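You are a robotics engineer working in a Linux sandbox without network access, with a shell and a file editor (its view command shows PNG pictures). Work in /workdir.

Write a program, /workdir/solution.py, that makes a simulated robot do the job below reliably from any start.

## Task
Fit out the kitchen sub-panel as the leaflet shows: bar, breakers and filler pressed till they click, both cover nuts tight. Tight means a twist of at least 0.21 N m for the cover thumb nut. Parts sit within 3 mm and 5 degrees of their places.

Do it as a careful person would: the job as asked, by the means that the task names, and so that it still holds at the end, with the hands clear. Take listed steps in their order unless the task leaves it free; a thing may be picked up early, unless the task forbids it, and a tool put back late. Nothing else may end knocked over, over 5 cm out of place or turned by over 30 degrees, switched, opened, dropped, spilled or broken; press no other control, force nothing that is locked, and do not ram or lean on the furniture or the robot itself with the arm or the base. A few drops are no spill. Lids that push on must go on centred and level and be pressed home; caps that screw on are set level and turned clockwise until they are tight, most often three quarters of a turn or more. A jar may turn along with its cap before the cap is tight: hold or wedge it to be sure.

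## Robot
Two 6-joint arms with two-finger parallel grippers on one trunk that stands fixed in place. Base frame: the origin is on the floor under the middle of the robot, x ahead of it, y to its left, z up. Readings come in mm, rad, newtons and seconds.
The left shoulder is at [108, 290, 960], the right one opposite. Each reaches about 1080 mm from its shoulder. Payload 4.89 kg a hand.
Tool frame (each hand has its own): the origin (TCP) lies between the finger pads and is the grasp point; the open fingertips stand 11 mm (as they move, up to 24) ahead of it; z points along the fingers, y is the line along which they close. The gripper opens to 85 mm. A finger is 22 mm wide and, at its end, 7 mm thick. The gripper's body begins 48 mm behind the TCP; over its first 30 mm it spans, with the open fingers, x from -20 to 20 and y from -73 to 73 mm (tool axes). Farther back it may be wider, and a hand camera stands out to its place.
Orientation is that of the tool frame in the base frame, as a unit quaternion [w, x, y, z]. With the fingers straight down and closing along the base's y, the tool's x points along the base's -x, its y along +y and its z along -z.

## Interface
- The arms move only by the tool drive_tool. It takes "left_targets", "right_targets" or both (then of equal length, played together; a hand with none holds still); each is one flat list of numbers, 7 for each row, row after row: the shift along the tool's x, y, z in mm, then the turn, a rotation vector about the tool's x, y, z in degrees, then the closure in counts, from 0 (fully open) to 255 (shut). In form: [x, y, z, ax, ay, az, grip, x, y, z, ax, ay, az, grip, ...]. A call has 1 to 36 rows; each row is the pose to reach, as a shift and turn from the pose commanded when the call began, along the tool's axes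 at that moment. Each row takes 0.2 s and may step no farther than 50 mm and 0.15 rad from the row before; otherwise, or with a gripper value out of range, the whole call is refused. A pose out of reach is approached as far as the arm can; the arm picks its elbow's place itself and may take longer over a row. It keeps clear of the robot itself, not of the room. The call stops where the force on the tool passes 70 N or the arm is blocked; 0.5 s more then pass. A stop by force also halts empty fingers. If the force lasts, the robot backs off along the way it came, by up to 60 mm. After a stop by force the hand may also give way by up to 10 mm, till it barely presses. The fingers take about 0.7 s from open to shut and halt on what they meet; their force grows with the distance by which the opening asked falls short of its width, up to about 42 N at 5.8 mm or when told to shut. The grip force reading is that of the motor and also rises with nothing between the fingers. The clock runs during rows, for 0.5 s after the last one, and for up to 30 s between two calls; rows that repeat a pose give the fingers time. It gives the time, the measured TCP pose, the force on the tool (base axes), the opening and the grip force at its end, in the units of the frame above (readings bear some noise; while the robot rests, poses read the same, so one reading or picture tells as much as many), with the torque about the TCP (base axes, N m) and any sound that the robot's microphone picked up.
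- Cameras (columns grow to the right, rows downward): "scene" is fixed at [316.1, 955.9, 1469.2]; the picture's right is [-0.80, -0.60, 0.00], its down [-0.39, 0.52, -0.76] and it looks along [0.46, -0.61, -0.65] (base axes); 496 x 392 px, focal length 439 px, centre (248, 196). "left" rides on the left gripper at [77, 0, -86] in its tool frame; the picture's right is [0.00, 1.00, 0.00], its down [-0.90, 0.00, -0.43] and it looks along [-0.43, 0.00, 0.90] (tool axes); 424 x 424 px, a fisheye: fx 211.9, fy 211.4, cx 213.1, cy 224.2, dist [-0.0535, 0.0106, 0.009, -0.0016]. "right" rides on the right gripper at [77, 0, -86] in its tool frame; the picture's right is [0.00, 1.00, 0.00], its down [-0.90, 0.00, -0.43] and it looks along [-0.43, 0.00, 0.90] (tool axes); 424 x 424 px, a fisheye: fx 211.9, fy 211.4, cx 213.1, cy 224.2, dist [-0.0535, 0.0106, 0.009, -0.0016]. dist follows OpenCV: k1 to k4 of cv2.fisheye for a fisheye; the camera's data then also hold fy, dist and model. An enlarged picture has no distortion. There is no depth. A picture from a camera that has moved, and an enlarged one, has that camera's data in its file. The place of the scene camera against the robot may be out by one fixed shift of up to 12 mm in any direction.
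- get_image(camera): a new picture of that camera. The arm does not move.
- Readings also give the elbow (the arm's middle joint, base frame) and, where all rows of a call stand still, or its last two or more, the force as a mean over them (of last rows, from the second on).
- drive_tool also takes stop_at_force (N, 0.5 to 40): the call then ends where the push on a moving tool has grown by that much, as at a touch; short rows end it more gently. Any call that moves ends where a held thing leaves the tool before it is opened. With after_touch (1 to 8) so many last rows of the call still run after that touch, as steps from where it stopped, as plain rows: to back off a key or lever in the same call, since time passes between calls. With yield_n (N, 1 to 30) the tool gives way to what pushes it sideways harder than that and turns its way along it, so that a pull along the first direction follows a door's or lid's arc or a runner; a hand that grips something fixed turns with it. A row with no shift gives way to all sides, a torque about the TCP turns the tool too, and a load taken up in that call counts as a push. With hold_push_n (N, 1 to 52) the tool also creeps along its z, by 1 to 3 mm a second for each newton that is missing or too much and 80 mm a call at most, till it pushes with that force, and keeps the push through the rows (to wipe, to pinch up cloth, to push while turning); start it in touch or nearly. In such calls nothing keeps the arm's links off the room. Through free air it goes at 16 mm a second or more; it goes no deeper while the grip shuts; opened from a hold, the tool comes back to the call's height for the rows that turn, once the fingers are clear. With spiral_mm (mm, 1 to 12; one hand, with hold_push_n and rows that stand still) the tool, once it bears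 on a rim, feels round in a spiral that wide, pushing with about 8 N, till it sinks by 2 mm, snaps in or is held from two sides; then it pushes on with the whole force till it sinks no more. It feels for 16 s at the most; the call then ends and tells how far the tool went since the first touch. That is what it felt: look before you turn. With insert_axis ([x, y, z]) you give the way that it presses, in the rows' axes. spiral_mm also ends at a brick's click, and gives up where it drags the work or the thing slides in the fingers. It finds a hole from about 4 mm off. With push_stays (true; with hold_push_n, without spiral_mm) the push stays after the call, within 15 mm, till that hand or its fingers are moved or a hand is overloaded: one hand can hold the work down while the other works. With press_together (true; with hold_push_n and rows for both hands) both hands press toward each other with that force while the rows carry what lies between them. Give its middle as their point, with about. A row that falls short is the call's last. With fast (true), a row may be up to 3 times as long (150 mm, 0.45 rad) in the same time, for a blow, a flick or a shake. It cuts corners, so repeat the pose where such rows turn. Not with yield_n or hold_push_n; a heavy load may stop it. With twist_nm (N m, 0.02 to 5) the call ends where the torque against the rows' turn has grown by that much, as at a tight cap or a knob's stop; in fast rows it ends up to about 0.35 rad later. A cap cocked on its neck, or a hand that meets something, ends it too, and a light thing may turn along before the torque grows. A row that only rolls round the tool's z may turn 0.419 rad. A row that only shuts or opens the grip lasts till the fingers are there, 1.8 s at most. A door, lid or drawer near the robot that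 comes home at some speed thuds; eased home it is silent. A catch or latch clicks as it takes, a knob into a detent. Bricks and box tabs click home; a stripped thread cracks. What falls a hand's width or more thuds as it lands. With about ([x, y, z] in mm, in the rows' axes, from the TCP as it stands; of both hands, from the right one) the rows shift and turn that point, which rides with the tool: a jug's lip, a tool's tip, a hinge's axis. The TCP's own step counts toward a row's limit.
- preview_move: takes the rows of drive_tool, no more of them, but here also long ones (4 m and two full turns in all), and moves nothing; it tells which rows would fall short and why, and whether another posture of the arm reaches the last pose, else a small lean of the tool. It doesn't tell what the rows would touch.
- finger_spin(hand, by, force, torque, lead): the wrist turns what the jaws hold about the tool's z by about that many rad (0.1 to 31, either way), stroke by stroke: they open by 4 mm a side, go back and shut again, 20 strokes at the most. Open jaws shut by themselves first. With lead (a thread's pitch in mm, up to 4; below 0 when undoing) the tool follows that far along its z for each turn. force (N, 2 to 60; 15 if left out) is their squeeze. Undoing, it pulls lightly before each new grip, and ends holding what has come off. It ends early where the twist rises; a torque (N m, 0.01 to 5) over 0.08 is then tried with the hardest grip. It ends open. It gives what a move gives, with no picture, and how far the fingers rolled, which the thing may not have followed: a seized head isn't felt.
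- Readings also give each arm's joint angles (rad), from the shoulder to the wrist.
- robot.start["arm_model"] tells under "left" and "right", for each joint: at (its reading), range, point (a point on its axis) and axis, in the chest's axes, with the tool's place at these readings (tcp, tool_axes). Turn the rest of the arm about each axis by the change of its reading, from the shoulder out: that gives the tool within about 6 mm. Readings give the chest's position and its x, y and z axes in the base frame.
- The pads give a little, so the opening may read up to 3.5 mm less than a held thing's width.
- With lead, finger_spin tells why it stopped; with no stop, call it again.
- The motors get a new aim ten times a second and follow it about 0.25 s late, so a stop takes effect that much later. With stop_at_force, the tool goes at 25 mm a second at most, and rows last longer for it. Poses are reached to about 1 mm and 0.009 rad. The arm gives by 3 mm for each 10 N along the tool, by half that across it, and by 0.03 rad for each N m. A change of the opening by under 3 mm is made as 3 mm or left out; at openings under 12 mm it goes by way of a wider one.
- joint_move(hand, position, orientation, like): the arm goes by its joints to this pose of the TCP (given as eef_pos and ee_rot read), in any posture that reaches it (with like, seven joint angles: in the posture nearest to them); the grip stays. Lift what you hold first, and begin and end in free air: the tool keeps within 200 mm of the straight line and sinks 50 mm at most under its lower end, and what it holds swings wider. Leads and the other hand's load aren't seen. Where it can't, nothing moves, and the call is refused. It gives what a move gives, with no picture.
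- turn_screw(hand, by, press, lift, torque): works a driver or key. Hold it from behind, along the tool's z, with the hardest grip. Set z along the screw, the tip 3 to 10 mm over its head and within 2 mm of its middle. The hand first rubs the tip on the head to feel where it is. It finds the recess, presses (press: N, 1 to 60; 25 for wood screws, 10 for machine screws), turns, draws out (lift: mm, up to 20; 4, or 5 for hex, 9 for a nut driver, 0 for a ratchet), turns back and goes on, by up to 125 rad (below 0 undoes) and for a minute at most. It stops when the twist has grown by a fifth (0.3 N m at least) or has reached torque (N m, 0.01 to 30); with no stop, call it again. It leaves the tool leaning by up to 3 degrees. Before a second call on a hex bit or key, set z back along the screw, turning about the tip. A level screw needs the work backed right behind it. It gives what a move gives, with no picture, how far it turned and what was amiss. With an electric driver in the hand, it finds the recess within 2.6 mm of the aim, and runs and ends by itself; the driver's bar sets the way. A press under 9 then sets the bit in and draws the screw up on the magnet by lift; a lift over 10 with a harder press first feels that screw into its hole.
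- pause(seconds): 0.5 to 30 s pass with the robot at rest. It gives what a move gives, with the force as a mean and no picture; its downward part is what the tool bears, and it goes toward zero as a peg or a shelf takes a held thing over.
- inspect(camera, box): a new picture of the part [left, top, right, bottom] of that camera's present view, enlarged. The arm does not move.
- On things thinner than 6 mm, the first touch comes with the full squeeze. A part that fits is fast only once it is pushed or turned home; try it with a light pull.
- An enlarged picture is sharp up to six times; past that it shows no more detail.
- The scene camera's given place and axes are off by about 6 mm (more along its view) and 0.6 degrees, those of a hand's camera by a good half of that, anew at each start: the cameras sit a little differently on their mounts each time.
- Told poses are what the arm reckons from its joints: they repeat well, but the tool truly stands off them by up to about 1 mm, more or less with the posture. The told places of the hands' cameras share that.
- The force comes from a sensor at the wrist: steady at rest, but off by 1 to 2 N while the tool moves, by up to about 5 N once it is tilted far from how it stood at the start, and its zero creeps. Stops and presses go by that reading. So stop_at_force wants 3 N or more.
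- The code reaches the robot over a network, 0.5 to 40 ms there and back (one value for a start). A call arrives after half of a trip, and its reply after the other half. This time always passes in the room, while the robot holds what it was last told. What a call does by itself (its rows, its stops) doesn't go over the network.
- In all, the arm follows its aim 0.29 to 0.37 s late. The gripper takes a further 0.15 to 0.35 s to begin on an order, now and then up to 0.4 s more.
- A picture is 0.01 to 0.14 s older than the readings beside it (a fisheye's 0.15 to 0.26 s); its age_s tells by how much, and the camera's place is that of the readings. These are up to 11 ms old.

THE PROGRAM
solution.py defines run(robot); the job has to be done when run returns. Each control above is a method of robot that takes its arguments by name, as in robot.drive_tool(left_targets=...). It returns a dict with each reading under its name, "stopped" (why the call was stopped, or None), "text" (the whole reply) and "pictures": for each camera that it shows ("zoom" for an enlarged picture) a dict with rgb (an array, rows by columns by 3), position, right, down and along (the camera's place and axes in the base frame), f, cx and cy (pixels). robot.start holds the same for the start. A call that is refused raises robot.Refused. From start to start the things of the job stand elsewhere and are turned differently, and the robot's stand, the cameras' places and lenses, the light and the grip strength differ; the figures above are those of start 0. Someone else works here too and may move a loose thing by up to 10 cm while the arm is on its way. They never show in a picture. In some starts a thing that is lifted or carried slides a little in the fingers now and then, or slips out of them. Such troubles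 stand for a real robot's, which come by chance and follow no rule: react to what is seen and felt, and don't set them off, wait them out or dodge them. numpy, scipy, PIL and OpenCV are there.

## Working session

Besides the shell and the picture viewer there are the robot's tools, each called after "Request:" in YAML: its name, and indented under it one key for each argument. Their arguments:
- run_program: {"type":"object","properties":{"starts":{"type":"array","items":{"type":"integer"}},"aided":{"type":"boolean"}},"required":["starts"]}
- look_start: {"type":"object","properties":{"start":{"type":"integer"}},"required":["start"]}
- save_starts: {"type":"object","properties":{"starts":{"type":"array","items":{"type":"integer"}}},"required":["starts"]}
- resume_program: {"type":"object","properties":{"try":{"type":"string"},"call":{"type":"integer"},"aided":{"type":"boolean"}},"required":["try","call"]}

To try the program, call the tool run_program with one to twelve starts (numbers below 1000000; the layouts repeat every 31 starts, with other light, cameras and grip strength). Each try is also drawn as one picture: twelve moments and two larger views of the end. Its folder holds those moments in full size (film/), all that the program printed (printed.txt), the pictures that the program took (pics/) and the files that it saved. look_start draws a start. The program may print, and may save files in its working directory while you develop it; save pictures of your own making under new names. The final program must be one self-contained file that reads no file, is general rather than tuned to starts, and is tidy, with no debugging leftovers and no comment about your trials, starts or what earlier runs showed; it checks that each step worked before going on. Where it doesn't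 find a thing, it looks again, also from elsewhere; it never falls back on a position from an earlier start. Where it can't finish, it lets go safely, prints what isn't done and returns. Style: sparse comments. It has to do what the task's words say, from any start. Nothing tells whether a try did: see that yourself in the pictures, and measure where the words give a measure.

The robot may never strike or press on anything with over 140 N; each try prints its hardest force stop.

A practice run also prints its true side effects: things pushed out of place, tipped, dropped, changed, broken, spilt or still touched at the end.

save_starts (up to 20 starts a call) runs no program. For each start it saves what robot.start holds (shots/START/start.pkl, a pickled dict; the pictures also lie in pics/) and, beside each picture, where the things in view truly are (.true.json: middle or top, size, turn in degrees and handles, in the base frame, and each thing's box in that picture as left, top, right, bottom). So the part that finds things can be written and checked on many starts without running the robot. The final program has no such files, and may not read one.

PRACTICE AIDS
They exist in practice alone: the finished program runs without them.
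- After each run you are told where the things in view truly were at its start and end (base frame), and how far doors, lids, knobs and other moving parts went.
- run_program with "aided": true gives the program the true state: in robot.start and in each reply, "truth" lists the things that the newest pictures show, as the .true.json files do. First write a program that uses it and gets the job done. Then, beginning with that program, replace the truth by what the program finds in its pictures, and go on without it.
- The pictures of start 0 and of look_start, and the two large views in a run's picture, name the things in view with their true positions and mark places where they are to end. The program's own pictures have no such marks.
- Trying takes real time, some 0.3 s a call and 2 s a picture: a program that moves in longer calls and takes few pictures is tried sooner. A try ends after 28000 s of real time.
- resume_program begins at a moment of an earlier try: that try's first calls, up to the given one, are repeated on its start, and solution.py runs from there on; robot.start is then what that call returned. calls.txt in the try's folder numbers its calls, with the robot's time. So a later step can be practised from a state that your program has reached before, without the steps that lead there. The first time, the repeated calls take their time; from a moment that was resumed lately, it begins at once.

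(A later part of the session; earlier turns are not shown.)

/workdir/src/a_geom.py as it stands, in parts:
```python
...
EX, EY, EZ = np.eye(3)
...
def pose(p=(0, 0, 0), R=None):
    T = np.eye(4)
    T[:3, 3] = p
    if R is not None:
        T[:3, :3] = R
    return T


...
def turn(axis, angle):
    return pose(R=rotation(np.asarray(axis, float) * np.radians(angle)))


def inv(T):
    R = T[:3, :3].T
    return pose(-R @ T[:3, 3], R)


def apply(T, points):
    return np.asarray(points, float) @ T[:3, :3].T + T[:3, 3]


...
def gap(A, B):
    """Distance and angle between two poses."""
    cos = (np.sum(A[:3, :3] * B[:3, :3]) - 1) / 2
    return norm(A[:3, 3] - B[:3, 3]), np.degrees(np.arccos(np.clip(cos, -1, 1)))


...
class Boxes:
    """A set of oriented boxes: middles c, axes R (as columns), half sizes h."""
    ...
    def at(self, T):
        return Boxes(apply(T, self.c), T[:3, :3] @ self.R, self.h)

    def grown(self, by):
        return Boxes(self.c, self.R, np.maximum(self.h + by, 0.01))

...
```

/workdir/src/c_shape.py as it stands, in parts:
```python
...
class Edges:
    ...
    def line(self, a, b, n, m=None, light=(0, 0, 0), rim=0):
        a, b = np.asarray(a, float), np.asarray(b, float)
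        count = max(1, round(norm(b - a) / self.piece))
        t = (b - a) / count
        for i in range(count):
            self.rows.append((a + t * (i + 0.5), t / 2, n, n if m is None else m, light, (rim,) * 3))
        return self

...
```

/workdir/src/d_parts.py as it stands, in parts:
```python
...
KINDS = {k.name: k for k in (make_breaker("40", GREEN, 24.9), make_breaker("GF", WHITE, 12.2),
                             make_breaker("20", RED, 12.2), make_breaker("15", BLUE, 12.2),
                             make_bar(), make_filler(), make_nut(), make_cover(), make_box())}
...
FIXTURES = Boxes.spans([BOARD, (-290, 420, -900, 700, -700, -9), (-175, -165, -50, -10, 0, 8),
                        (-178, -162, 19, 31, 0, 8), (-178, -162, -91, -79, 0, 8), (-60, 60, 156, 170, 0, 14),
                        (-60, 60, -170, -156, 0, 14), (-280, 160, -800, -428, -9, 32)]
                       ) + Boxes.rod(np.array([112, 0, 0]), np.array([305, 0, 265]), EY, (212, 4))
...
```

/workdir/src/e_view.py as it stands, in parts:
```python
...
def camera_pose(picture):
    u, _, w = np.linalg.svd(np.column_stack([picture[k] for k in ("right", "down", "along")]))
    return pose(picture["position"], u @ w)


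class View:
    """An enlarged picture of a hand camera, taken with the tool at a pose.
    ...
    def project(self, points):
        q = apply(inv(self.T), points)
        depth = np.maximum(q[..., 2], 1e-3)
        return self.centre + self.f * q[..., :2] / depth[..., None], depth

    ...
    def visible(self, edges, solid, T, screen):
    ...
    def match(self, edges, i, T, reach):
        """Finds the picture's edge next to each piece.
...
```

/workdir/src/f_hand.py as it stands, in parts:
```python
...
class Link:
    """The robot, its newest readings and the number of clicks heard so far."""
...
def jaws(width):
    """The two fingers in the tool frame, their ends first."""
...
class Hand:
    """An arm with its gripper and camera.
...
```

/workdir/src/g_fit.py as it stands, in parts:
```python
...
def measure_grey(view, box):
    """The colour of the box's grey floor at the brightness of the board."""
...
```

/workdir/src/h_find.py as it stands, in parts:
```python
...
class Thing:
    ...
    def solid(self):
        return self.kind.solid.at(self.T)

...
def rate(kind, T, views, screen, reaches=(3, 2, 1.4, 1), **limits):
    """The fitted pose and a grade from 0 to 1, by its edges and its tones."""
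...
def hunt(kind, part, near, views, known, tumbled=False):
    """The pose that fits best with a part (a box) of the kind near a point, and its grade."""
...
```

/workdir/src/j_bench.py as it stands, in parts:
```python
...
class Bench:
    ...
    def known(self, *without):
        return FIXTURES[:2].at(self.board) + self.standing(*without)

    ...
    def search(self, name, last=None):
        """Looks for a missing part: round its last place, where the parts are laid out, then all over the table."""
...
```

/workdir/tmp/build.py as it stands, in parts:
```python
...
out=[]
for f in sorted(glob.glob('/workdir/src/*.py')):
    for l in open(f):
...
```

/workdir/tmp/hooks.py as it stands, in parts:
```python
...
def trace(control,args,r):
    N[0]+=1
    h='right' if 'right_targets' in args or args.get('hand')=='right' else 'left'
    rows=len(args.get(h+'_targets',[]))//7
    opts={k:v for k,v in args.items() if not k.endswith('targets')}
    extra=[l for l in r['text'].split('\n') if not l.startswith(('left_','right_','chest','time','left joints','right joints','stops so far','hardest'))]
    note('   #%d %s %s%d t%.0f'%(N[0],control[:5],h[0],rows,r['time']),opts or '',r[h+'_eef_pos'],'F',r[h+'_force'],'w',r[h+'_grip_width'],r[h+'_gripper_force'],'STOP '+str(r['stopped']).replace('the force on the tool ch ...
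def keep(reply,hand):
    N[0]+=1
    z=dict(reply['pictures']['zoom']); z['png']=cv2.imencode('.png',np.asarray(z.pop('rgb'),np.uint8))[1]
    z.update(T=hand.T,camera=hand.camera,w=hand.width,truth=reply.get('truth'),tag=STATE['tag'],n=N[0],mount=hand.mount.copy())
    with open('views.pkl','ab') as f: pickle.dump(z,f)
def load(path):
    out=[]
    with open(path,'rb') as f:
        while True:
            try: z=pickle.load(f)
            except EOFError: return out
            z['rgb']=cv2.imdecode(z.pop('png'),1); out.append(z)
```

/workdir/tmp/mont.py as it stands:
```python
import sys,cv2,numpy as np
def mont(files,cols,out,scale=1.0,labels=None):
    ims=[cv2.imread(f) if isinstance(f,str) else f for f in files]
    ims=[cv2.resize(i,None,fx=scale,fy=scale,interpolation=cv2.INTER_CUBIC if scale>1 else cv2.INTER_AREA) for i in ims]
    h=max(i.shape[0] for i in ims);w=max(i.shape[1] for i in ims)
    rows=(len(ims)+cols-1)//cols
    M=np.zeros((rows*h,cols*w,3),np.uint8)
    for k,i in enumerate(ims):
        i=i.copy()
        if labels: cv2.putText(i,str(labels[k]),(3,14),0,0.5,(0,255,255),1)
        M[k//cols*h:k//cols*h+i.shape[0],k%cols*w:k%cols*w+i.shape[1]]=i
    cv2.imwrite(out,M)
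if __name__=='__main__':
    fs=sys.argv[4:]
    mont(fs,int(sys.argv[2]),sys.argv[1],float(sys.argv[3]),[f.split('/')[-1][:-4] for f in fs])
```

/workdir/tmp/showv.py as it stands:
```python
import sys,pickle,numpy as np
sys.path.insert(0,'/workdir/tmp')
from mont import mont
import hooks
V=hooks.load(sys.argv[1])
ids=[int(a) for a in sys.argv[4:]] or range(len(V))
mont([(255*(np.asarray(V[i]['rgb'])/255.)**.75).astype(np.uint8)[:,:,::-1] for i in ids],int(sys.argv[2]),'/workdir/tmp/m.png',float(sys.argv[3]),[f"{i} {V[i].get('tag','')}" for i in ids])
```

```bash
cd /workdir; grep -c . tmp/mem.log; grep Mem tmp/mem.log | sort -k3 -n | tail -1; tail -6 tmp/mem.log; cat > tmp/tr.sh <<'E'
#!/bin/bash
# tr.sh dir [from-pattern] : events only
f=/workdir/runs/$1/trace.txt
sed -n "/${2:-^STEP}/,\$p" $f | grep -v "^   #\|  recheck [^*]*$\|  hunt\|^shut" | cut -c1-150
E
chmod +x tmp/tr.sh; tmp/tr.sh 020_start22
```

```text
996
Mem:            3984        1072        2799          13         334        2912
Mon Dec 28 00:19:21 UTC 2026
Mem:            3984         321        3693          13         186        3663
USER       PID %CPU %MEM    VSZ   RSS TTY      STAT START   TIME COMMAND
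root         1  0.3  0.3  66788 13892 ?        S<Ll Dec27   0:40 /process_api --firecracker-init --addr 0.0.0.0:2024 --max-ws-buffer-size 32768 --bloc
agent      447  0.0  0.1   6036  4988 ?        Ss   Dec27   0:00 bash /dev/fd/3
STEP neutral bar
  recheck bar 0.90 0.56 0.59 *
MOVE bar [-198.46   27.4     5.22] w 20.00 28 slope 0.10  
  hover 0.96 0.24 0.13
  sight bar 0.92 [ 0.44 -0.22 -0.73] [-0.02 -0.2  -0.07]
  roll 0.92 [-0.69  0.23 -0.05] [ 0.03 -0.08 -0.19]
hand over [-113.64 -227.72  139.99]
  roll 0.93 [0.19 0.31 0.11] [ 0.02 -0.08 -0.12]
  in right 0.93 [-0.55 -0.6   0.24] [-0.4  -0.03 -0.05]
  sight bar 0.94 [ 0.32 -0.13 -0.54] [-0.02 -0.3  -0.08]
  sight bar 0.94 [ 0.45 -0.1  -0.72] [-0.02 -0.32 -0.06]
  box [0.09 0.09 0.  ] -0.04 0.90
landed [ 0.06 -0.37 -0.53] [-0.28 -0.08  0.02] for [-0. -0. -0.]
seated bar 0.87 [ 0.45 -0.06 -1.63] [ -1.39   0.08 179.78]
STEP 40 breaker in slot 1
  recheck 40 0.92 0.41 0.04 *
MOVE 40 [ -49.05 -355.35   34.5 ] w 44 58 slope 0.00  
  hover 0.94 0.29 0.10
  sight 40 0.82 [-29.17   0.03 -14.9 ] [  0.01 -29.74   0.  ]
  sight 40 0.92 [-0.04 -0.08  0.83] [0.01 0.24 0.04]
SLIDE 0.84 0.25
  box [-0.28 -0.22 -0.  ] -0.01 0.90
landed [ 0.19 -0.26  0.07] [-0.33 -0.01 -0.  ] for [-0. -0. -0.]
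seated 40 0.86 [-0.14 -0.11 -0.79] [-0.15 -0.1  -0.2 ]
STEP GF breaker in slot 3
  recheck GF 0.88 0.69 0.25 *
MOVE GF [-196.74 -115.49   11.63] w 74.00 85 slope 45.23  [-150.  -145.    34.5]
  hover 0.93 0.89 0.07
  sight GF 0.87 [ 1.06 -0.08 -1.07] [-0.04 -0.08 -0.  ]
  sight GF 0.86 [ 0.96 -0.09 -1.16] [-0.04 -0.26  0.01]
SLIDE 1.51 0.26
  recheck GF 0.95 0.71 0.66 *
MOVE GF [-149.39 -145.15   34.5 ] w 44 58 slope 0.00  
  hover 0.95 0.36 0.20
  sight GF 0.96 [ 0.31 -0.05  0.06] [-0.02  0.35 -0.02]
  sight GF 0.93 [-0.01 -0.1   0.65] [-0.02  0.37  0.01]
SLIDE 0.67 0.04
  box [ 0.13 -0.36 -0.  ] 0.01 0.94
landed [0.49 0.66 0.32] [ 0.15  0.17 -0.24] for [-0. -0. -0.]
seated GF 0.84 [-0.17  0.04 -1.08] [-0.44  0.31 -0.47]
STEP 20 breaker in slot 4
  recheck 20 0.84 0.77 0.20 *
MOVE 20 [-154.14 -320.19   34.5 ] w 44 58 slope 0.00  
  hover 0.93 0.46 0.21
  sight 20 0.94 [-0.   -0.14  0.1 ] [0.02 0.25 0.06]
  sight 20 0.95 [ 0.3  -0.09 -0.17] [-0.01  0.38  0.04]
  box [0.32 0.21 0.  ] 0.07 0.87
landed [-0.13  0.19  0.49] [-0.    0.32  0.13] for [-0. -0. -0.]
seated 20 0.80 [-0.49 -0.39 -1.05] [-0.76  0.31 -0.25]
STEP 15 breaker in slot 5
  recheck 15 0.82 0.72 0.49 *
MOVE 15 [ -49.49 -280.7    34.5 ] w 44 58 slope 0.00  
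  hover 0.93 0.49 0.09
  sight 15 0.94 [-0.87 -0.14  0.47] [0.   0.32 0.04]
  sight 15 0.94 [-0.92 -0.13  0.43] [-0.    0.2   0.02]
  box [ 0.01 -0.02 -0.  ] -0.07 0.88
landed [-0.1  -0.18  0.8 ] [-0.16  0.08  0.35] for [-0. -0. -0.]
seated 15 0.76 [-0.37  0.03 -1.07] [ 0.2   0.29 -0.23]
STEP GF breaker in slot 6
  recheck GF 0.92 0.58 0.65 *
MOVE GF [ 153.72 -340.53   11.4 ] w 74.00 85 slope 45.36  [ -10.  -295.    34.5]
  hover 0.72 0.39 0.12
  sight GF 0.37 [ 4.4  -0.03  0.82] [-0.02 15.11 -0.  ]
  sight GF 0.89 [-0.11 -0.07 -1.84] [-0.03 -1.04  0.01]
SLIDE 1.84 1.04
  recheck GF 0.95 1.98 0.40 *
MOVE GF [  -8.29 -295.76   34.5 ] w 44 58 slope 0.00  
  hover 0.93 0.07 0.07
  sight GF 0.96 [ 0.01 -0.09  0.65] [-0.01  0.16  0.02]
  sight GF 0.96 [-0.03 -0.1   0.77] [-0.01  0.2   0.02]
  box [0.22 0.04 0.  ] -0.07 0.94
landed [-0.01  0.17  0.9 ] [0.06 0.   0.18] for [-0. -0. -0.]
seated GF 0.77 [-0.48  0.06 -1.02] [-0.06  0.24  0.05]
STEP 20 breaker in slot 8
  recheck 20 0.79 0.50 0.27 *
MOVE 20 [-154.12 -262.75   34.5 ] w 44 58 slope 0.00  
  hover 0.92 0.42 0.19
  sight 20 0.96 [ 0.19 -0.11  0.5 ] [-0.02  0.29  0.05]
  sight 20 0.94 [ 0.13 -0.1   0.54] [-0.03  0.23  0.04]
  box [-0.25 -0.2   0.  ] 0.03 0.89
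landed [-0.05  0.16  0.9 ] [-0.    0.   -0.25] for [-0. -0. -0.]
seated 20 0.78 [-0.25 -0.26 -0.92] [-0.55  0.3  -0.83]
STEP 20 breaker in slot 9
  recheck 20 0.82 0.78 0.24 *
MOVE 20 [-153.79 -377.69   34.5 ] w 44 58 slope 0.00  
  hover 0.80 0.48 0.08
  sight 20 0.70 [ 0.06 -0.13  0.41] [-0.02  0.05  0.04]
  sight 20 0.95 [ 0.09 -0.11  0.67] [-0.03  0.28  0.04]
  box [ 0.42 -0.03  0.  ] 0.04 0.85
landed [-0.02  0.07  1.1 ] [ 0.16  0.   -0.21] for [-0. -0. -0.]
seated 20 0.75 [ 0.22 -0.06 -0.65] [-0.45 -0.58 -0.36]
STEP 15 breaker in slot 10
  recheck 15 0.96 0.45 0.07 *
MOVE 15 [  55.71 -215.03   34.5 ] w 44 58 slope 0.00  
  hover 0.91 0.17 0.13
  sight 15 0.94 [-0.06 -0.07  0.33] [-0.04  0.08  0.03]
  sight 15 0.92 [ 0.02 -0.09  0.4 ] [-0.04  0.18  0.05]
  box [-0.28  0.15  0.  ] 0.06 0.81
landed [ 0.52 -0.11  0.8 ] [-0.   -0.08  0.06] for [-0. -0. -0.]
seated 15 0.74 [-0.09 -0.31 -1.33] [-0.53  0.25 -0.05]
STEP cover
  box [ 0.06  0.24 -0.  ] 0.20 0.80
  recheck cover 0.78 1.74 0.59 *
MOVE cover [-47.43 292.75  25.08] w 14 28 slope 0.56  
  hover 0.93 0.52 0.31
  sight cover 0.69 [ 0.07  0.12 -0.36] [-0.1   0.07  0.04]
  sight cover 0.78 [ 0.16  0.14 -0.87] [-0.12  0.19  0.05]
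SLIDE 0.52 0.13
landed [-0.45  0.19 -1.91] [-0.04 -0.1  -0.23] for [-0. -0. -0.]
seated cover 0.83 [-0.5   0.36  0.25] [-0.03 -0.13 -0.26]
STEP filler plate
  recheck filler 0.86 0.36 0.44 *
MOVE filler [-192.94  122.65   11.18] w 16.00 30 slope 44.50  [-100. -325.   15.]
  hover 0.87 0.19 0.05
  sight filler 0.54 [5.29 0.01 3.14] [-0.   17.52  0.  ]
  sight filler 0.44 [-7.19 -0.    6.33] [ 0.   -7.79 -0.  ]
  recheck filler 0.82 1.01 0.59 *
MOVE filler [-100.78 -325.02   15.  ] w 16 30 slope 0.00  
  hover 0.82 0.02 0.05
  sight filler 0.89 [-6.07 -0.07 -3.38] [ -0.01 -23.3    0.01]
  sight filler 0.92 [-0.14 -0.03  1.25] [-0.01  0.75  0.02]
SLIDE 1.25 0.75
landed [-0.47  0.26  0.26] [0.15 0.25 0.09] for [-0. -0. -0.]
seated filler 0.87 [-0.4   0.43 -0.98] [ -0.48  -2.7  179.84]
STEP left thumb nut
  recheck nut 0.82 0.72 0.70 *
MOVE nut [-167.59 -218.63    8.  ] w 26.80 40 slope 0.00  
  hover 0.90 0.34 0.09
  sight nut 0.95 [ 0.01 -0.2   0.15] [-0.02 -1.7  -0.  ]
  sight nut 0.92 [ 0.06 -0.19 -0.16] [-0.01 -2.28 -0.  ]
  box [-0.95 -0.24 -0.  ] 0.05 0.42
landed [ 0.01 -0.18  5.5 ] [-0.12 -0.23  0.06] for [-0. -0. -0.]
seated nut 0.79 [ 0.13 -0.08 -1.75] [ -0.51  -1.79 110.11]
STEP right thumb nut
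  recheck nut 0.80 1.49 2.85 *
MOVE nut [-239.03 -325.15    3.59] w 26.80 40 slope 45.05  [-100. -325.    8.]
  hover 0.69 0.97 0.89
  sight nut 0.70 [-0.49 -0.01  0.86] [-0.   -1.05  0.  ]
  sight nut 0.59 [ 4.68 -0.01 -5.34] [-0.   -1.01  0.  ]
SLIDE 8.07 0.03
  recheck nut 0.88 9.26 36.32 *
MOVE nut [ -92.1 -329.6    8. ] w 26.80 40 slope 0.00  
  hover 0.91 0.39 0.03
  sight nut 0.92 [ 0.08 -0.16  0.19] [-0.02 -1.88 -0.  ]
  sight nut 0.92 [-0.06 -0.16  0.34] [-0.02 -1.93 -0.  ]
  box [ 0.57 -0.57  0.  ] 0.02 0.30
landed [ 0.06 -0.03  5.5 ] [-0.05 -0.09 -0.17] for [-0. -0. -0.]
seated nut 0.82 [ 0.04 -0.17 -1.13] [ 0.27 -1.04 18.54]
```

View /workdir/runs/020_start22/film.png

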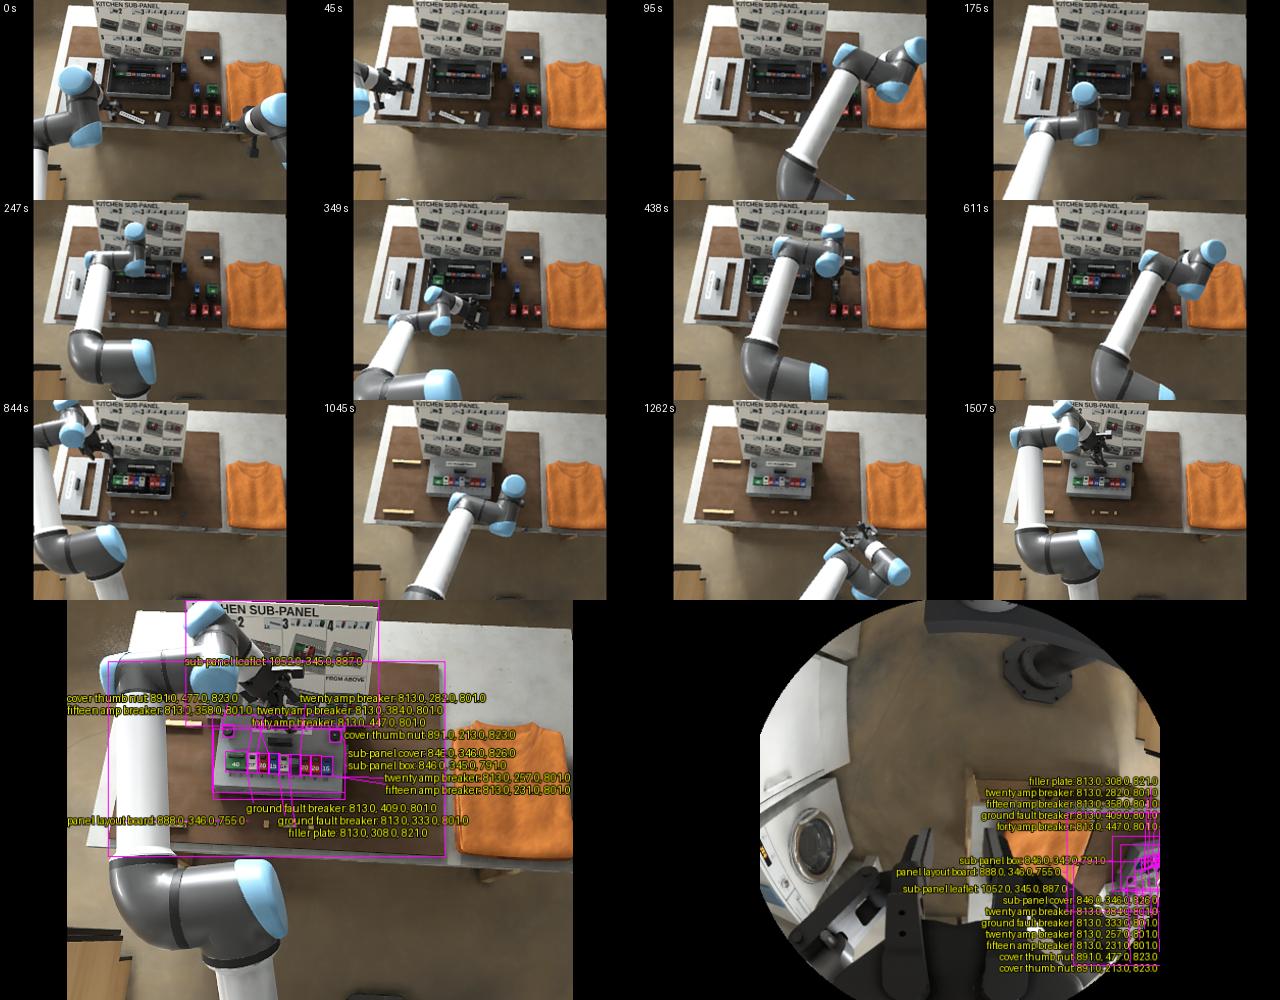

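```bash
cd /workdir; cat > tmp/sights.py <<'E'
"""sights.py run pattern cols scale: pictures that precede the trace lines matching a pattern"""
import sys,re,numpy as np
sys.path.insert(0,'/workdir/tmp')
from mont import mont
import hooks
run,pat=sys.argv[1:3]
V=hooks.load(f'/workdir/runs/{run}/views.pkl'); byn={v['n']:v for v in V}
last=0; ims=[]; lab=[]
for l in open(f'/workdir/runs/{run}/trace.txt'):
    m=re.match(r'   #(\d+)',l)
    if m: last=int(m[1])
    elif re.search(pat,l) and last+1 in byn:
        ims.append((255*(byn[last+1]['rgb']/255.)**.75).astype(np.uint8)[:,:,::-1]); lab.append(f"{last+1} {l.strip()[:24]}")
sel=[int(a) for a in sys.argv[5:]] or range(min(len(ims),12))
mont([ims[i] for i in sel],int(sys.argv[3]),'/workdir/tmp/m.png',float(sys.argv[4]),[lab[i] for i in sel])
print(len(ims),ims[0].shape)
E
python3 tmp/sights.py 020_start22 'sight (40|filler|nut 0.[57]|GF 0.37|GF 0.89)' 5 0.55; tmp/tr.sh 020_start0 'STEP cover'; tmp/tr.sh 020_start27
```

```text
10 (424, 424, 3)
STEP cover
  box [-0.03  0.39  0.  ] 0.12 0.84
  recheck cover 0.92 1.58 0.20 *
MOVE cover [-47.25 292.87  26.88] w 14 28 slope 0.04  
  hover 0.88 0.84 0.11
  sight cover 0.75 [0.45 0.22 0.99] [-0.15 -0.15  0.1 ]
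  sight cover 0.76 [0.47 0.2  0.77] [-0.12  0.61  0.08]
SLIDE 0.22 0.76
landed [0.69 0.62 1.24] [ 0.46  0.1  -0.06] for [-0. -0. -0.]
seated cover 0.89 [0.98 1.06 0.85] [ 0.06 -0.03 -0.2 ]
STEP filler plate
  recheck filler 0.81 1.94 2.11 *
MOVE filler [-164.92  159.78   15.  ] w 16 30 slope 0.00  
  hover 0.83 0.42 0.12
  sight filler 0.92 [-0.04  0.09  1.58] [-0.02  2.23  0.02]
  sight filler 0.82 [0.03 0.03 2.66] [-0.01  7.16  0.01]
SLIDE 2.66 7.16
TROUBLE the filler is askew in the hand
  sight filler 0.84 [-0.7   0.03 -0.07] [-0.01 -5.48 -0.01]
SLIDE 0.71 5.48
  recheck filler 0.74 1.34 0.87 *
MOVE filler [-100.98 -323.91   15.  ] w 16 30 slope 0.00  
  hover 0.86 0.38 0.06
  sight filler 0.85 [-0.33  0.08  1.9 ] [ 0.01  1.34 -0.03]
  sight filler 0.87 [-4.83 -0.02 -0.84] [  0.   -16.02   0.01]
SLIDE 4.90 16.02
TROUBLE the filler is askew in the hand
TROUBLE there is no place for the filler
TROUBLE there is no place for the filler
TROUBLE there is no place for the filler
TROUBLE there is no place for the filler
TROUBLE there is no place for the filler
TROUBLE there is no place for the filler
STEP neutral bar
  recheck bar 0.67 0.67 0.57 *
MOVE bar [-170.06    5.54   14.64] w 20.00 34 slope 13.44  
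  hover 0.68 0.26 0.03
  sight bar 0.40 [ 0.31 -0.03 -2.37] [-0.    3.69  0.01]
  roll 0.34 [-0.99  0.18 -0.16] [-0.05 -0.01  1.42]
hand over [-111.61 -225.44  140.  ]
  roll 0.38 [-1.01  0.24 -0.09] [-0.02  0.02  1.23]
  in right 0.96 [ 0.35 -0.23 19.24] [ -0.3  179.54   0.14]
TROUBLE a pose is out of reach
TROUBLE there is no place for the bar
TROUBLE there is no place for the bar
TROUBLE there is no place for the bar
TROUBLE there is no place for the bar
TROUBLE there is no place for the bar
TROUBLE there is no place for the bar
TROUBLE there is no place for the bar
```

View /workdir/tmp/m.png

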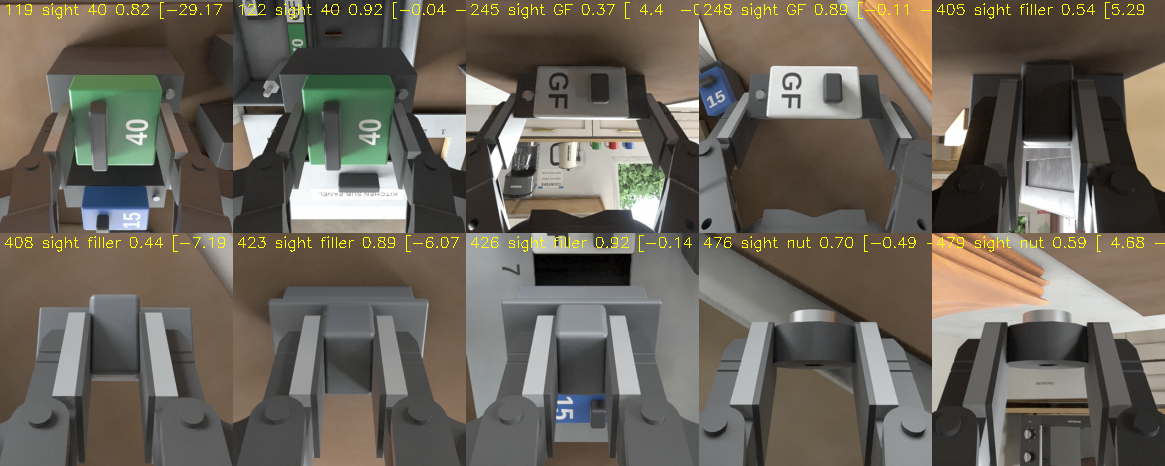

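```bash
cd /workdir; tmp/tr.sh 020_start2 | grep -v "hover\|  box\|^seated" | head -120
```

```text
STEP neutral bar
  recheck bar 0.92 0.47 3.83 *
MOVE bar [-193.48  -30.74   12.13] w 20.00 34 slope 12.63  
  sight bar 0.92 [0.23 0.04 0.6 ] [-0.01 -0.45  0.04]
  roll 0.92 [-0.68 -0.53 -0.05] [-0.01  0.01 -0.48]
hand over [-126.35 -212.28  140.  ]
  roll 0.95 [0.27 0.4  0.08] [-0.05 -0.05  0.67]
  in right 0.87 [ 1.03  0.58 -1.45] [ 0.04  0.52 -0.15]
  sight bar 0.93 [1.32 0.09 0.43] [0.02 0.3  0.06]
  sight bar 0.94 [1.26 0.1  0.41] [ 0.02 -0.11  0.06]
landed [-1.09  0.43  0.66] [ 0.18  0.41 -0.06] for [-0. -0. -0.]
STEP 40 breaker in slot 1
  recheck 40 0.84 0.99 0.18 *
MOVE 40 [ -49.8  -354.93   34.5 ] w 44 58 slope 0.00  
  sight 40 0.87 [ 0.08  0.12 -0.22] [ 0.02  0.09 -0.02]
  sight 40 0.90 [-0.16  0.09  0.02] [-0.   -0.01 -0.02]
landed [ 0.27 -0.08  0.69] [ 0.    0.   -0.04] for [-0. -0. -0.]
STEP GF breaker in slot 3
  recheck GF 0.76 1.08 0.45 *
MOVE GF [-155.2  -204.29   34.5 ] w 44 58 slope 0.00  
  sight GF 0.93 [0.38 0.12 0.  ] [ 0.01  0.28 -0.01]
  sight GF 0.92 [ 0.47  0.09 -0.07] [ 0.02  0.37 -0.  ]
landed [0.17 0.03 0.69] [0.   0.   0.11] for [-0. -0. -0.]
STEP 20 breaker in slot 4
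  recheck 20 0.90 0.87 0.11 *
MOVE 20 [-155.06 -262.76   34.5 ] w 44 58 slope 0.00  
  sight 20 0.93 [ 1.27  0.1  -0.14] [ 0.   -0.02 -0.01]
  sight 20 0.92 [ 1.39  0.08 -0.01] [0.01 0.23 0.  ]
landed [ 0.54 -0.03  0.79] [ 0.   -0.08  0.21] for [-0. -0. -0.]
STEP 15 breaker in slot 5
  recheck 15 0.88 0.66 0.70 *
MOVE 15 [ -49.84 -280.09   34.5 ] w 44 58 slope 0.00  
  sight 15 0.91 [-0.39  0.11  0.39] [-0.01  0.17 -0.02]
  sight 15 0.93 [-0.42  0.12  0.46] [ 0.01  0.17 -0.02]
landed [ 0.35 -0.17  0.79] [-0.16  0.08 -0.26] for [-0. -0. -0.]
STEP GF breaker in slot 6
  recheck GF 0.80 0.80 0.24 *
MOVE GF [ -49.93 -199.92   34.5 ] w 44 58 slope 0.00  
  sight GF 0.93 [-0.07  0.13  0.17] [ 0.01  0.08 -0.06]
  sight GF 0.93 [-0.09  0.11  0.21] [ 0.03  0.06 -0.07]
landed [0.57 0.01 0.7 ] [ 0.16 -0.16  0.01] for [-0. -0. -0.]
STEP 20 breaker in slot 8
  recheck 20 0.83 1.06 1.01 *
MOVE 20 [-154.9  -320.17   34.5 ] w 44 58 slope 0.00  
  sight 20 0.96 [1.03 0.15 0.15] [ 0.    0.27 -0.01]
  sight 20 0.92 [0.87 0.08 0.67] [0.02 0.48 0.01]
SLIDE 0.55 0.22
landed [ 0.53 -0.32  0.18] [ 0.22 -0.14 -0.2 ] for [-0. -0. -0.]
STEP 20 breaker in slot 9
  recheck 20 0.88 0.18 0.58 *
MOVE 20 [-184.19 -152.22   12.81] w 74.00 85 slope 44.49  [-100.  -325.    34.5]
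  sight 20 0.84 [0.5  0.02 1.82] [-0.    1.1   0.01]
  sight 20 0.87 [ 1.06  0.04 -0.42] [ 0.02 -0.24  0.02]
SLIDE 1.14 0.24
  recheck 20 0.91 1.53 0.17 *
MOVE 20 [-101.37 -324.75   34.5 ] w 44 58 slope 0.00  
  sight 20 0.94 [-0.21  0.14  0.64] [-0.02  0.27 -0.01]
  sight 20 0.75 [0.   0.1  0.15] [-0.02  0.21 -0.01]
SLIDE 0.53 0.07
landed [ 0.32 -0.23  1.4 ] [-0.15 -0.08  0.27] for [-0. -0. -0.]
STEP 15 breaker in slot 10
  recheck 15 0.92 1.06 0.33 *
MOVE 15 [  55.26 -215.01   34.5 ] w 44 58 slope 0.00  
  sight 15 0.92 [0.86 0.18 0.35] [ 0.    0.1  -0.02]
  sight 15 0.92 [1.1  0.11 0.18] [ 0.01  0.3  -0.01]
landed [ 0.57 -0.04  0.9 ] [ 0.08 -0.    0.25] for [-0. -0. -0.]
STEP cover
  recheck cover 0.80 0.99 0.17 *
MOVE cover [-47.05 292.66  27.29] w 14 28 slope 0.11  
  sight cover 0.76 [-0.48  0.25  1.17] [-0.17  0.15  0.06]
  sight cover 0.84 [-0.55  0.23  7.14] [-0.15  0.01  0.08]
SLIDE 5.97 0.14
landed [0.74 0.31 1.62] [-0.3   0.02  0.19] for [-0. -0. -0.]
STEP filler plate
  recheck filler 0.83 0.82 0.96 *
MOVE filler [-175.66  107.47   12.91] w 16.00 30 slope 0.03  [-100.  -325.    12.1]
  sight filler 0.49 [ 2.98 -0.   11.77] [-0.   28.51  0.  ]
TROUBLE the left hand did not arrive: stopped in row 8 (left hand): the held thing left the tool; the commanded pose is now the measured one
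found filler [-122.94   12.31   16.86] 137.10
  recheck nut 0.79 0.35 1.21 *
MOVE nut [  55.4  -355.11    8.  ] w 26.80 40 slope 7.50  [-100. -325.    8.]
  sight nut 0.95 [ 0.7   0.13 -0.58] [ 0.01 -1.8   0.  ]
  sight nut 0.95 [ 0.67  0.13 -0.61] [ 0.01 -1.99  0.  ]
  recheck nut 0.85 1.00 5.52 *
MOVE nut [ 149.22 -307.09    8.  ] w 26.80 40 slope 22.50  [-100.  245.    8.]
  sight nut 0.82 [ 1.67  0.09 -1.07] [ 0.01 -0.87  0.  ]
  sight nut 0.73 [ 1.61  0.09 -1.13] [ 0.01 -1.5   0.  ]
SLIDE 1.96 1.50
  recheck nut 0.75 1.19 0.95 *
MOVE nut [-101.07 -325.42    8.  ] w 26.80 40 slope 0.00  [-100. -325.    8.]
  sight nut 0.94 [ 0.19  0.14 -0.39] [ 0.01 -1.62  0.  ]
  sight nut 0.89 [-0.31  0.15  0.11] [ 0.01 -1.89  0.  ]
SLIDE 0.71 0.26
  recheck nut 0.83 2.08 5.14 *
MOVE nut [-101.86  245.49    8.  ] w 26.80 40 slope 0.00  [-100.  245.    8.]
  sight nut 0.94 [0.67 0.11 0.38] [ 0.01 -1.81  0.  ]
  sight nut 0.90 [0.35 0.09 0.73] [ 0.01 -1.89  0.  ]
  recheck nut 0.73 0.83 2.63 *
MOVE nut [-100.55 -325.34    8.  ] w 26.80 40 slope 0.00  [-100. -325.    8.]
  sight nut 0.90 [-0.03  0.11 -0.41] [ 0.01 -1.37  0.  ]
  sight nut 0.92 [-0.66  0.14  0.16] [ 0.01 -1.9   0.  ]
SLIDE 0.84 0.52
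  recheck nut 0.84 1.31 4.99 *
MOVE nut [-101.17  244.88    8.  ] w 26.80 40 slope 0.00  [-100.  245.    8.]
  sight nut 0.93 [-0.73  0.15 -0.08] [ 0.02 -1.62  0.  ]
  sight nut 0.90 [-0.98  0.15  0.21] [ 0.01 -1.63  0.  ]
  recheck nut 0.82 1.15 5.42 *
MOVE nut [-100.84 -325.39    8.  ] w 26.80 40 slope 0.00  [-100. -325.    8.]
TROUBLE the fingers did not close on the part
  recheck nut 0.00 0.00 0.00 *
found nut [-111.64 -378.25    8.  ] 0.00
  recheck nut 0.81 1.15 0.67 *
MOVE nut [-98.92 245.     8.  ] w 26.80 40 slope 0.00  [-100. -280.    8.]
  sight nut 0.91 [-0.52  0.13 -0.18] [ 0.01 -1.52  0.  ]
  sight nut 0.95 [-1.13  0.11  0.55] [ 0.01 -1.62  0.  ]
SLIDE 0.96 0.10
  recheck nut 0.83 0.57 1.43 *
MOVE nut [-111.62 -378.42    8.  ] w 26.80 40 slope 0.00  [-100.  245.    8.]
  sight nut 0.90 [ 0.21  0.11 -0.07] [ 0.01 -1.3   0.  ]
  sight nut 0.89 [0.04 0.12 0.08] [ 0.01 -1.44  0.  ]
```

```bash
cd /workdir; grep -n -A22 "MOVE filler" runs/020_start2/trace.txt | cut -c1-170 | head -40; python3 - <<'E'
import sys; sys.path.insert(0,'/workdir/tmp')
import hooks
V=hooks.load('/workdir/runs/020_start2/views.pkl')
print([(i,v['n']) for i,v in enumerate(V) if 365<v['n']<410])
E
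```

```text
428:MOVE filler [-175.66  107.47   12.91] w 16.00 30 slope 0.03  [-100.  -325.    12.1]
429-   #380 drive l28 t916  [678.6, 452.9, 862.0] F [-0.2, -0.1, 0.3] w 85.20 0.10  
430-  hover 0.82 1.18 0.08
431-   #382 drive l1 t917  [678.6, 452.9, 862.1] F [0.1, -0.1, -0.2] w 30.00 0.10  
432-   #383 drive l22 t922 {'stop_at_force': 6} [679.2, 452.9, 781.9] F [0.7, 0.1, 0.0] w 30.00 0.10  
433-   #384 drive l1 t924  [679.2, 452.9, 781.9] F [0.5, -0.1, 0.1] w 16.00 57.00  
434-shut 16.00 16.00
435-  sight filler 0.49 [ 2.98 -0.   11.77] [-0.   28.51  0.  ]
436-   #386 drive l10 t927  [678.8, 452.8, 861.7] F [0.3, -0.3, -0.3] w 16.00 57.10  
437-   #387 drive l28 t929  [727.4, 347.0, 866.6] F [0.7, 0.8, 0.6] w 0.00 45.60 STOP stopped in row 8 (left hand): the held thing left the tool; the commanded pose is no
438-TROUBLE the left hand did not arrive: stopped in row 8 (left hand): the held thing left the tool; the commanded pose is now the measured one
439-   #388 drive l1 t930  [727.4, 346.8, 866.6] F [0.8, 0.9, 0.0] w 30.00 0.10  
440-   #389 drive l7 t932  [727.6, 346.8, 922.7] F [0.2, 0.2, 0.4] w 30.00 0.00  
441-   #390 drive l1 t934  [727.6, 346.8, 922.7] F [0.5, 0.5, 0.5] w 85.20 0.10  
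442-   #391 drive l21 t939  [693.2, 409.2, 994.6] F [0.4, 0.5, -0.6] w 85.20 0.10  
443-   #393 drive l10 t942  [781.6, 258.0, 972.0] F [0.4, 0.1, 0.4] w 85.20 0.10  
444-   #395 drive l17 t946  [800.2, 462.8, 959.8] F [-0.2, 0.0, -0.2] w 85.20 0.10  
445-  hunt filler [717. 356. 773.] 0.67 0.18
446-found filler [-122.94   12.31   16.86] 137.10
447-  recheck filler 0.68 0.10 0.38 
448-   #397 drive l1 t948  [800.2, 462.8, 959.8] F [0.1, 0.1, 0.1] w 85.20 0.10  
449-   #398 drive l36 t964  [871.9, 69.3, 893.9] F [0.6, 0.3, 0.0] w 85.20 0.10  
450-   #399 drive l5 t965  [869.4, 45.1, 891.8] F [0.1, 1.2, 0.5] w 85.20 0.10  
[(121, 369), (122, 371), (123, 374), (124, 377), (125, 379), (126, 381), (127, 385), (128, 392), (129, 394), (130, 396), (131, 400), (132, 403), (133, 405), (134, 409)]
```

```bash
cd /workdir; python3 tmp/showv.py runs/020_start2/views.pkl 4 0.7 123 124 125 126 127 128 129 130
```

```text
(no output)
```

View /workdir/tmp/m.png

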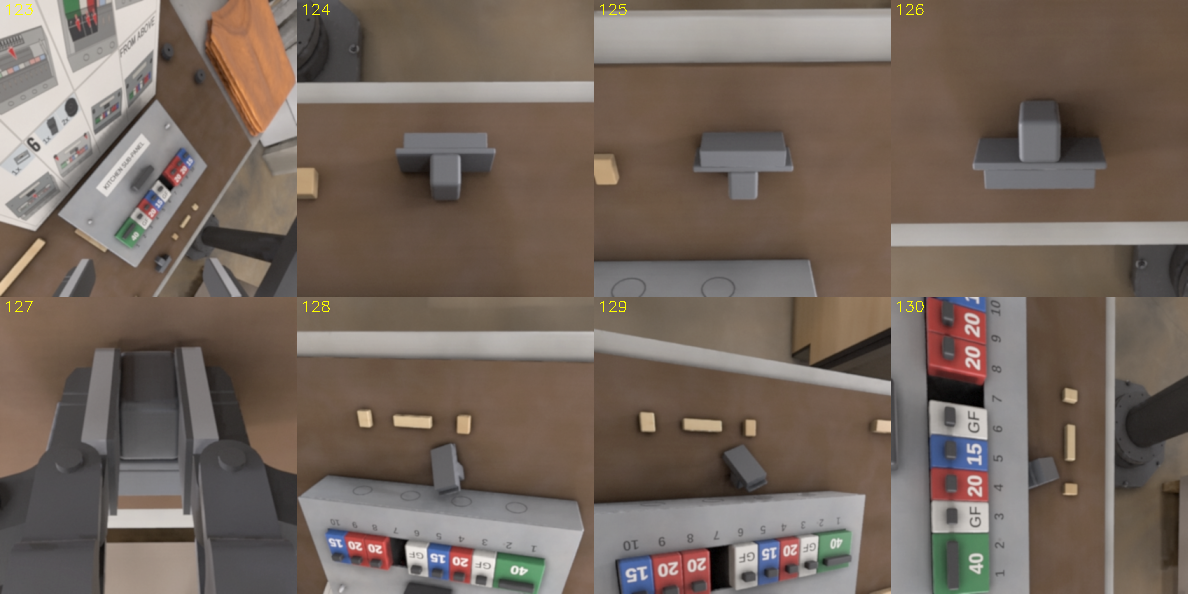

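```bash
cd /workdir; sed -i "s/mount=hand.mount.copy())/mount=hand.mount.copy(),grey=hand.grey.copy())/" tmp/hooks.py; cat > tmp/off.py <<'E'
import sys,re,pickle,numpy as np,cv2
sys.path[:0]=['/workdir/src','/workdir/tmp']
import hooks; hooks.STATE['echo']=True
from l_job import *
from mont import mont
class Run:
    def __init__(s,name):
        s.dir='/workdir/runs/'+name; s.raw={v['n']:v for v in hooks.load(s.dir+'/views.pkl')}
        s.lines=open(s.dir+'/trace.txt').read().split('\n')
        m=[l for l in s.lines if l.startswith('box [')][0]; f=[float(x) for x in re.findall(r'-?\d+\.?\d*',m)]
        s.box=pose(f[:3])@turn(EZ,f[3]); last=s.raw[max(s.raw)]; s.mount=last['mount']; s.grey=last.get('grey')
        if s.grey is None:
            s.grey=np.full(3,45.); s.grey=measure_grey(s.view(min(s.raw)),s.box)
        s.start=int(name.split('start')[1])
    def view(s,n):
        z=s.raw[n]; tool=camera_pose(z)@inv(z['camera'])
        return View(z,tool,s.mount,s.grey,jaws(round(min(z['w'],85))).at(tool).grown(1.5))
    def before(s,pattern,count=1,k=0):
        last=0; hits=[]
        for l in s.lines:
            m=re.match(r'   #(\d+)',l)
            if m: last=int(m[1])
            elif re.search(pattern,l): hits.append(last)
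        ns=[n for n in sorted(s.raw) if n<=hits[k]+1]
        return ns[-count:]
    def hand(s,name='left'):
        class R: start=pickle.load(open(f'/workdir/shots/{s.start%31}/start.pkl','rb'))
        return Hand(Link(R),name)
def draw(view,things,screen=Boxes()):
    im=(255*(np.clip(view.image,0,255)/255.)**.75).astype(np.uint8)[:,:,::-1].copy()
    for (kind,T),c in zip(things,[(0,255,0),(0,0,255),(255,255,0),(255,0,255)]*9):
        i=view.visible(kind.edges,kind.solid,T,screen); e=kind.edges
        for a,b in zip(view.project(apply(T,e.p[i]-e.t[i]*.6))[0],view.project(apply(T,e.p[i]+e.t[i]*.6))[0]):
            cv2.line(im,tuple((a*16).astype(int)),tuple((b*16).astype(int)),c,1,cv2.LINE_AA,4)
    return im
def plan(view,B,z,x0,x1,y0,y1,s=2):
    y,x=np.meshgrid(np.arange(y1,y0,-1/s),np.arange(x1,x0,-1/s))
    uv=view.project(apply(B,np.stack([x,y,0*x+z],-1).reshape(-1,3)))[0].reshape(x.shape+(2,)).astype(np.float32)
    im=(255*(cv2.remap(view.image,uv,None,cv2.INTER_LINEAR)/255)**.75).astype(np.uint8)[:,:,::-1].copy()
    for v in range(int(np.ceil(x0/50)*50),x1,50): cv2.line(im,(0,int((x1-v)*s)),(12,int((x1-v)*s)),(0,255,0)); cv2.putText(im,str(v),(14,int((x1-v)*s)+4),0,.4,(0,255,0))
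    for v in range(int(np.ceil(y0/50)*50),y1,50): cv2.line(im,(int((y1-v)*s),0),(int((y1-v)*s),12),(0,255,0)); cv2.putText(im,str(v),(int((y1-v)*s)-12,24),0,.4,(0,255,0))
    return im
E
cat > tmp/t1.py <<'E'
from off import *
r=Run('020_start22'); ns=r.before('^seated cover',3)
ims=[plan(r.view(n),r.box,12,-220,130,150,420,1.3) for n in ns]
r=Run('020_start2'); ns=r.before('^seated cover',3)
ims+=[plan(r.view(n),r.box,12,-220,130,150,420,1.3) for n in ns]
cv2.imwrite('m.png',np.vstack([np.hstack(ims[:3]),np.hstack(ims[3:])]))
E
cd tmp; python3 t1.py; grep -v "^   #" ../runs/020_start27/trace.txt | grep -n "bar"
```

```text
19:  hunt bar [840. 151. 774.] 0.33 -0.48
24:  hunt bar [715. 220. 772.] 0.20 -10.04
27:  hunt bar [769. 326. 770.] 0.43 -0.04
30:  hunt bar [708. 379. 770.] 0.68 -0.85
46:found bar [-170.27    5.32   13.97] 103.93
50:STEP neutral bar
51:  recheck bar 0.67 0.67 0.57 *
52:MOVE bar [-170.06    5.54   14.64] w 20.00 34 slope 13.44  
55:  sight bar 0.40 [ 0.31 -0.03 -2.37] [-0.    3.69  0.01]
62:TROUBLE there is no place for the bar
63:TROUBLE there is no place for the bar
64:TROUBLE there is no place for the bar
65:TROUBLE there is no place for the bar
66:TROUBLE there is no place for the bar
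67:TROUBLE there is no place for the bar
68:TROUBLE there is no place for the bar
```

View /workdir/tmp/m.png

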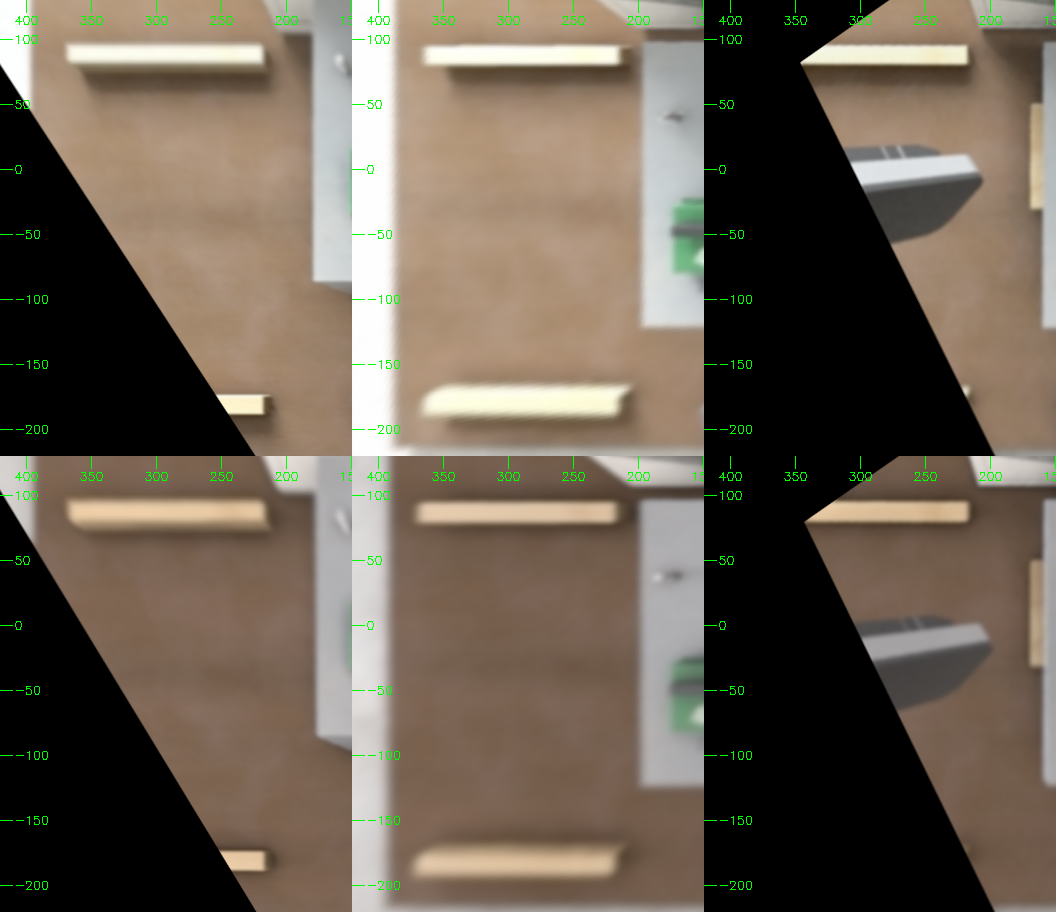

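```bash
cd /workdir/tmp; cat > t1.py <<'E'
from off import *
r=Run('020_start27'); ns=r.before('recheck bar.*\\*',3); V=[r.view(n) for n in ns]; print(ns)
K=KINDS['bar']; known=FIXTURES.at(r.box)+KINDS['box'].solid.at(r.box)
near=apply(r.box,(-170,5.5,14.6))
T,g=hunt(K,K.marks[0][0],near,V,known); print(g,apply(inv(r.box)@T,K.middle),Thing(K,T).tilt)
for tw in K.twins:
    T2,g2=rate(K,T@tw,V,known.grown(-1)); print(round(g2,2),np.round(gap(T2,T),1),end=' | ')
mont([draw(v,[(K,T)]) for v in V]+[draw(r.view(n),[]) for n in r.before('sight bar',2)],3,'m.png',0.9,ns+[0,0])
E
python3 t1.py
```

```text
[58, 60, 62]
0.8961569713706944 [-172.48798458    2.78057649   13.84611456] 89.91624566676504
0.89 [0.  0.1] | 0.86 [0.2 1.5] | 0.82 [0.7 4.4] | 0.3 [ 5.2 36.8] | 0.27 [ 9.3 58.9] | 0.29 [14.8 79.3] | 0.21 [ 15.8 102.9] | 0.28 [ 17.4 120.6] | 0.36 [ 18.7 143.8] | 0.7 [ 20.2 164. ] | 0.52 [ 20.  179.6] | 0.25 [ 20.  163.9] | 0.31 [ 19.2 143.4] | 0.33 [ 17.7 123.5] | 0.45 [ 14.9 106.4] | 0.27 [13.6 79.2] | 0.49 [10.4 59.3] | 0.33 [ 6.4 44.6] | 0.49 [1.5 9.5] | 0.74 [24.   0.2] | 0.8 [12.   0.2] | 0.75 [12.   0.2] | 0.69 [24.   0.1] | 
```

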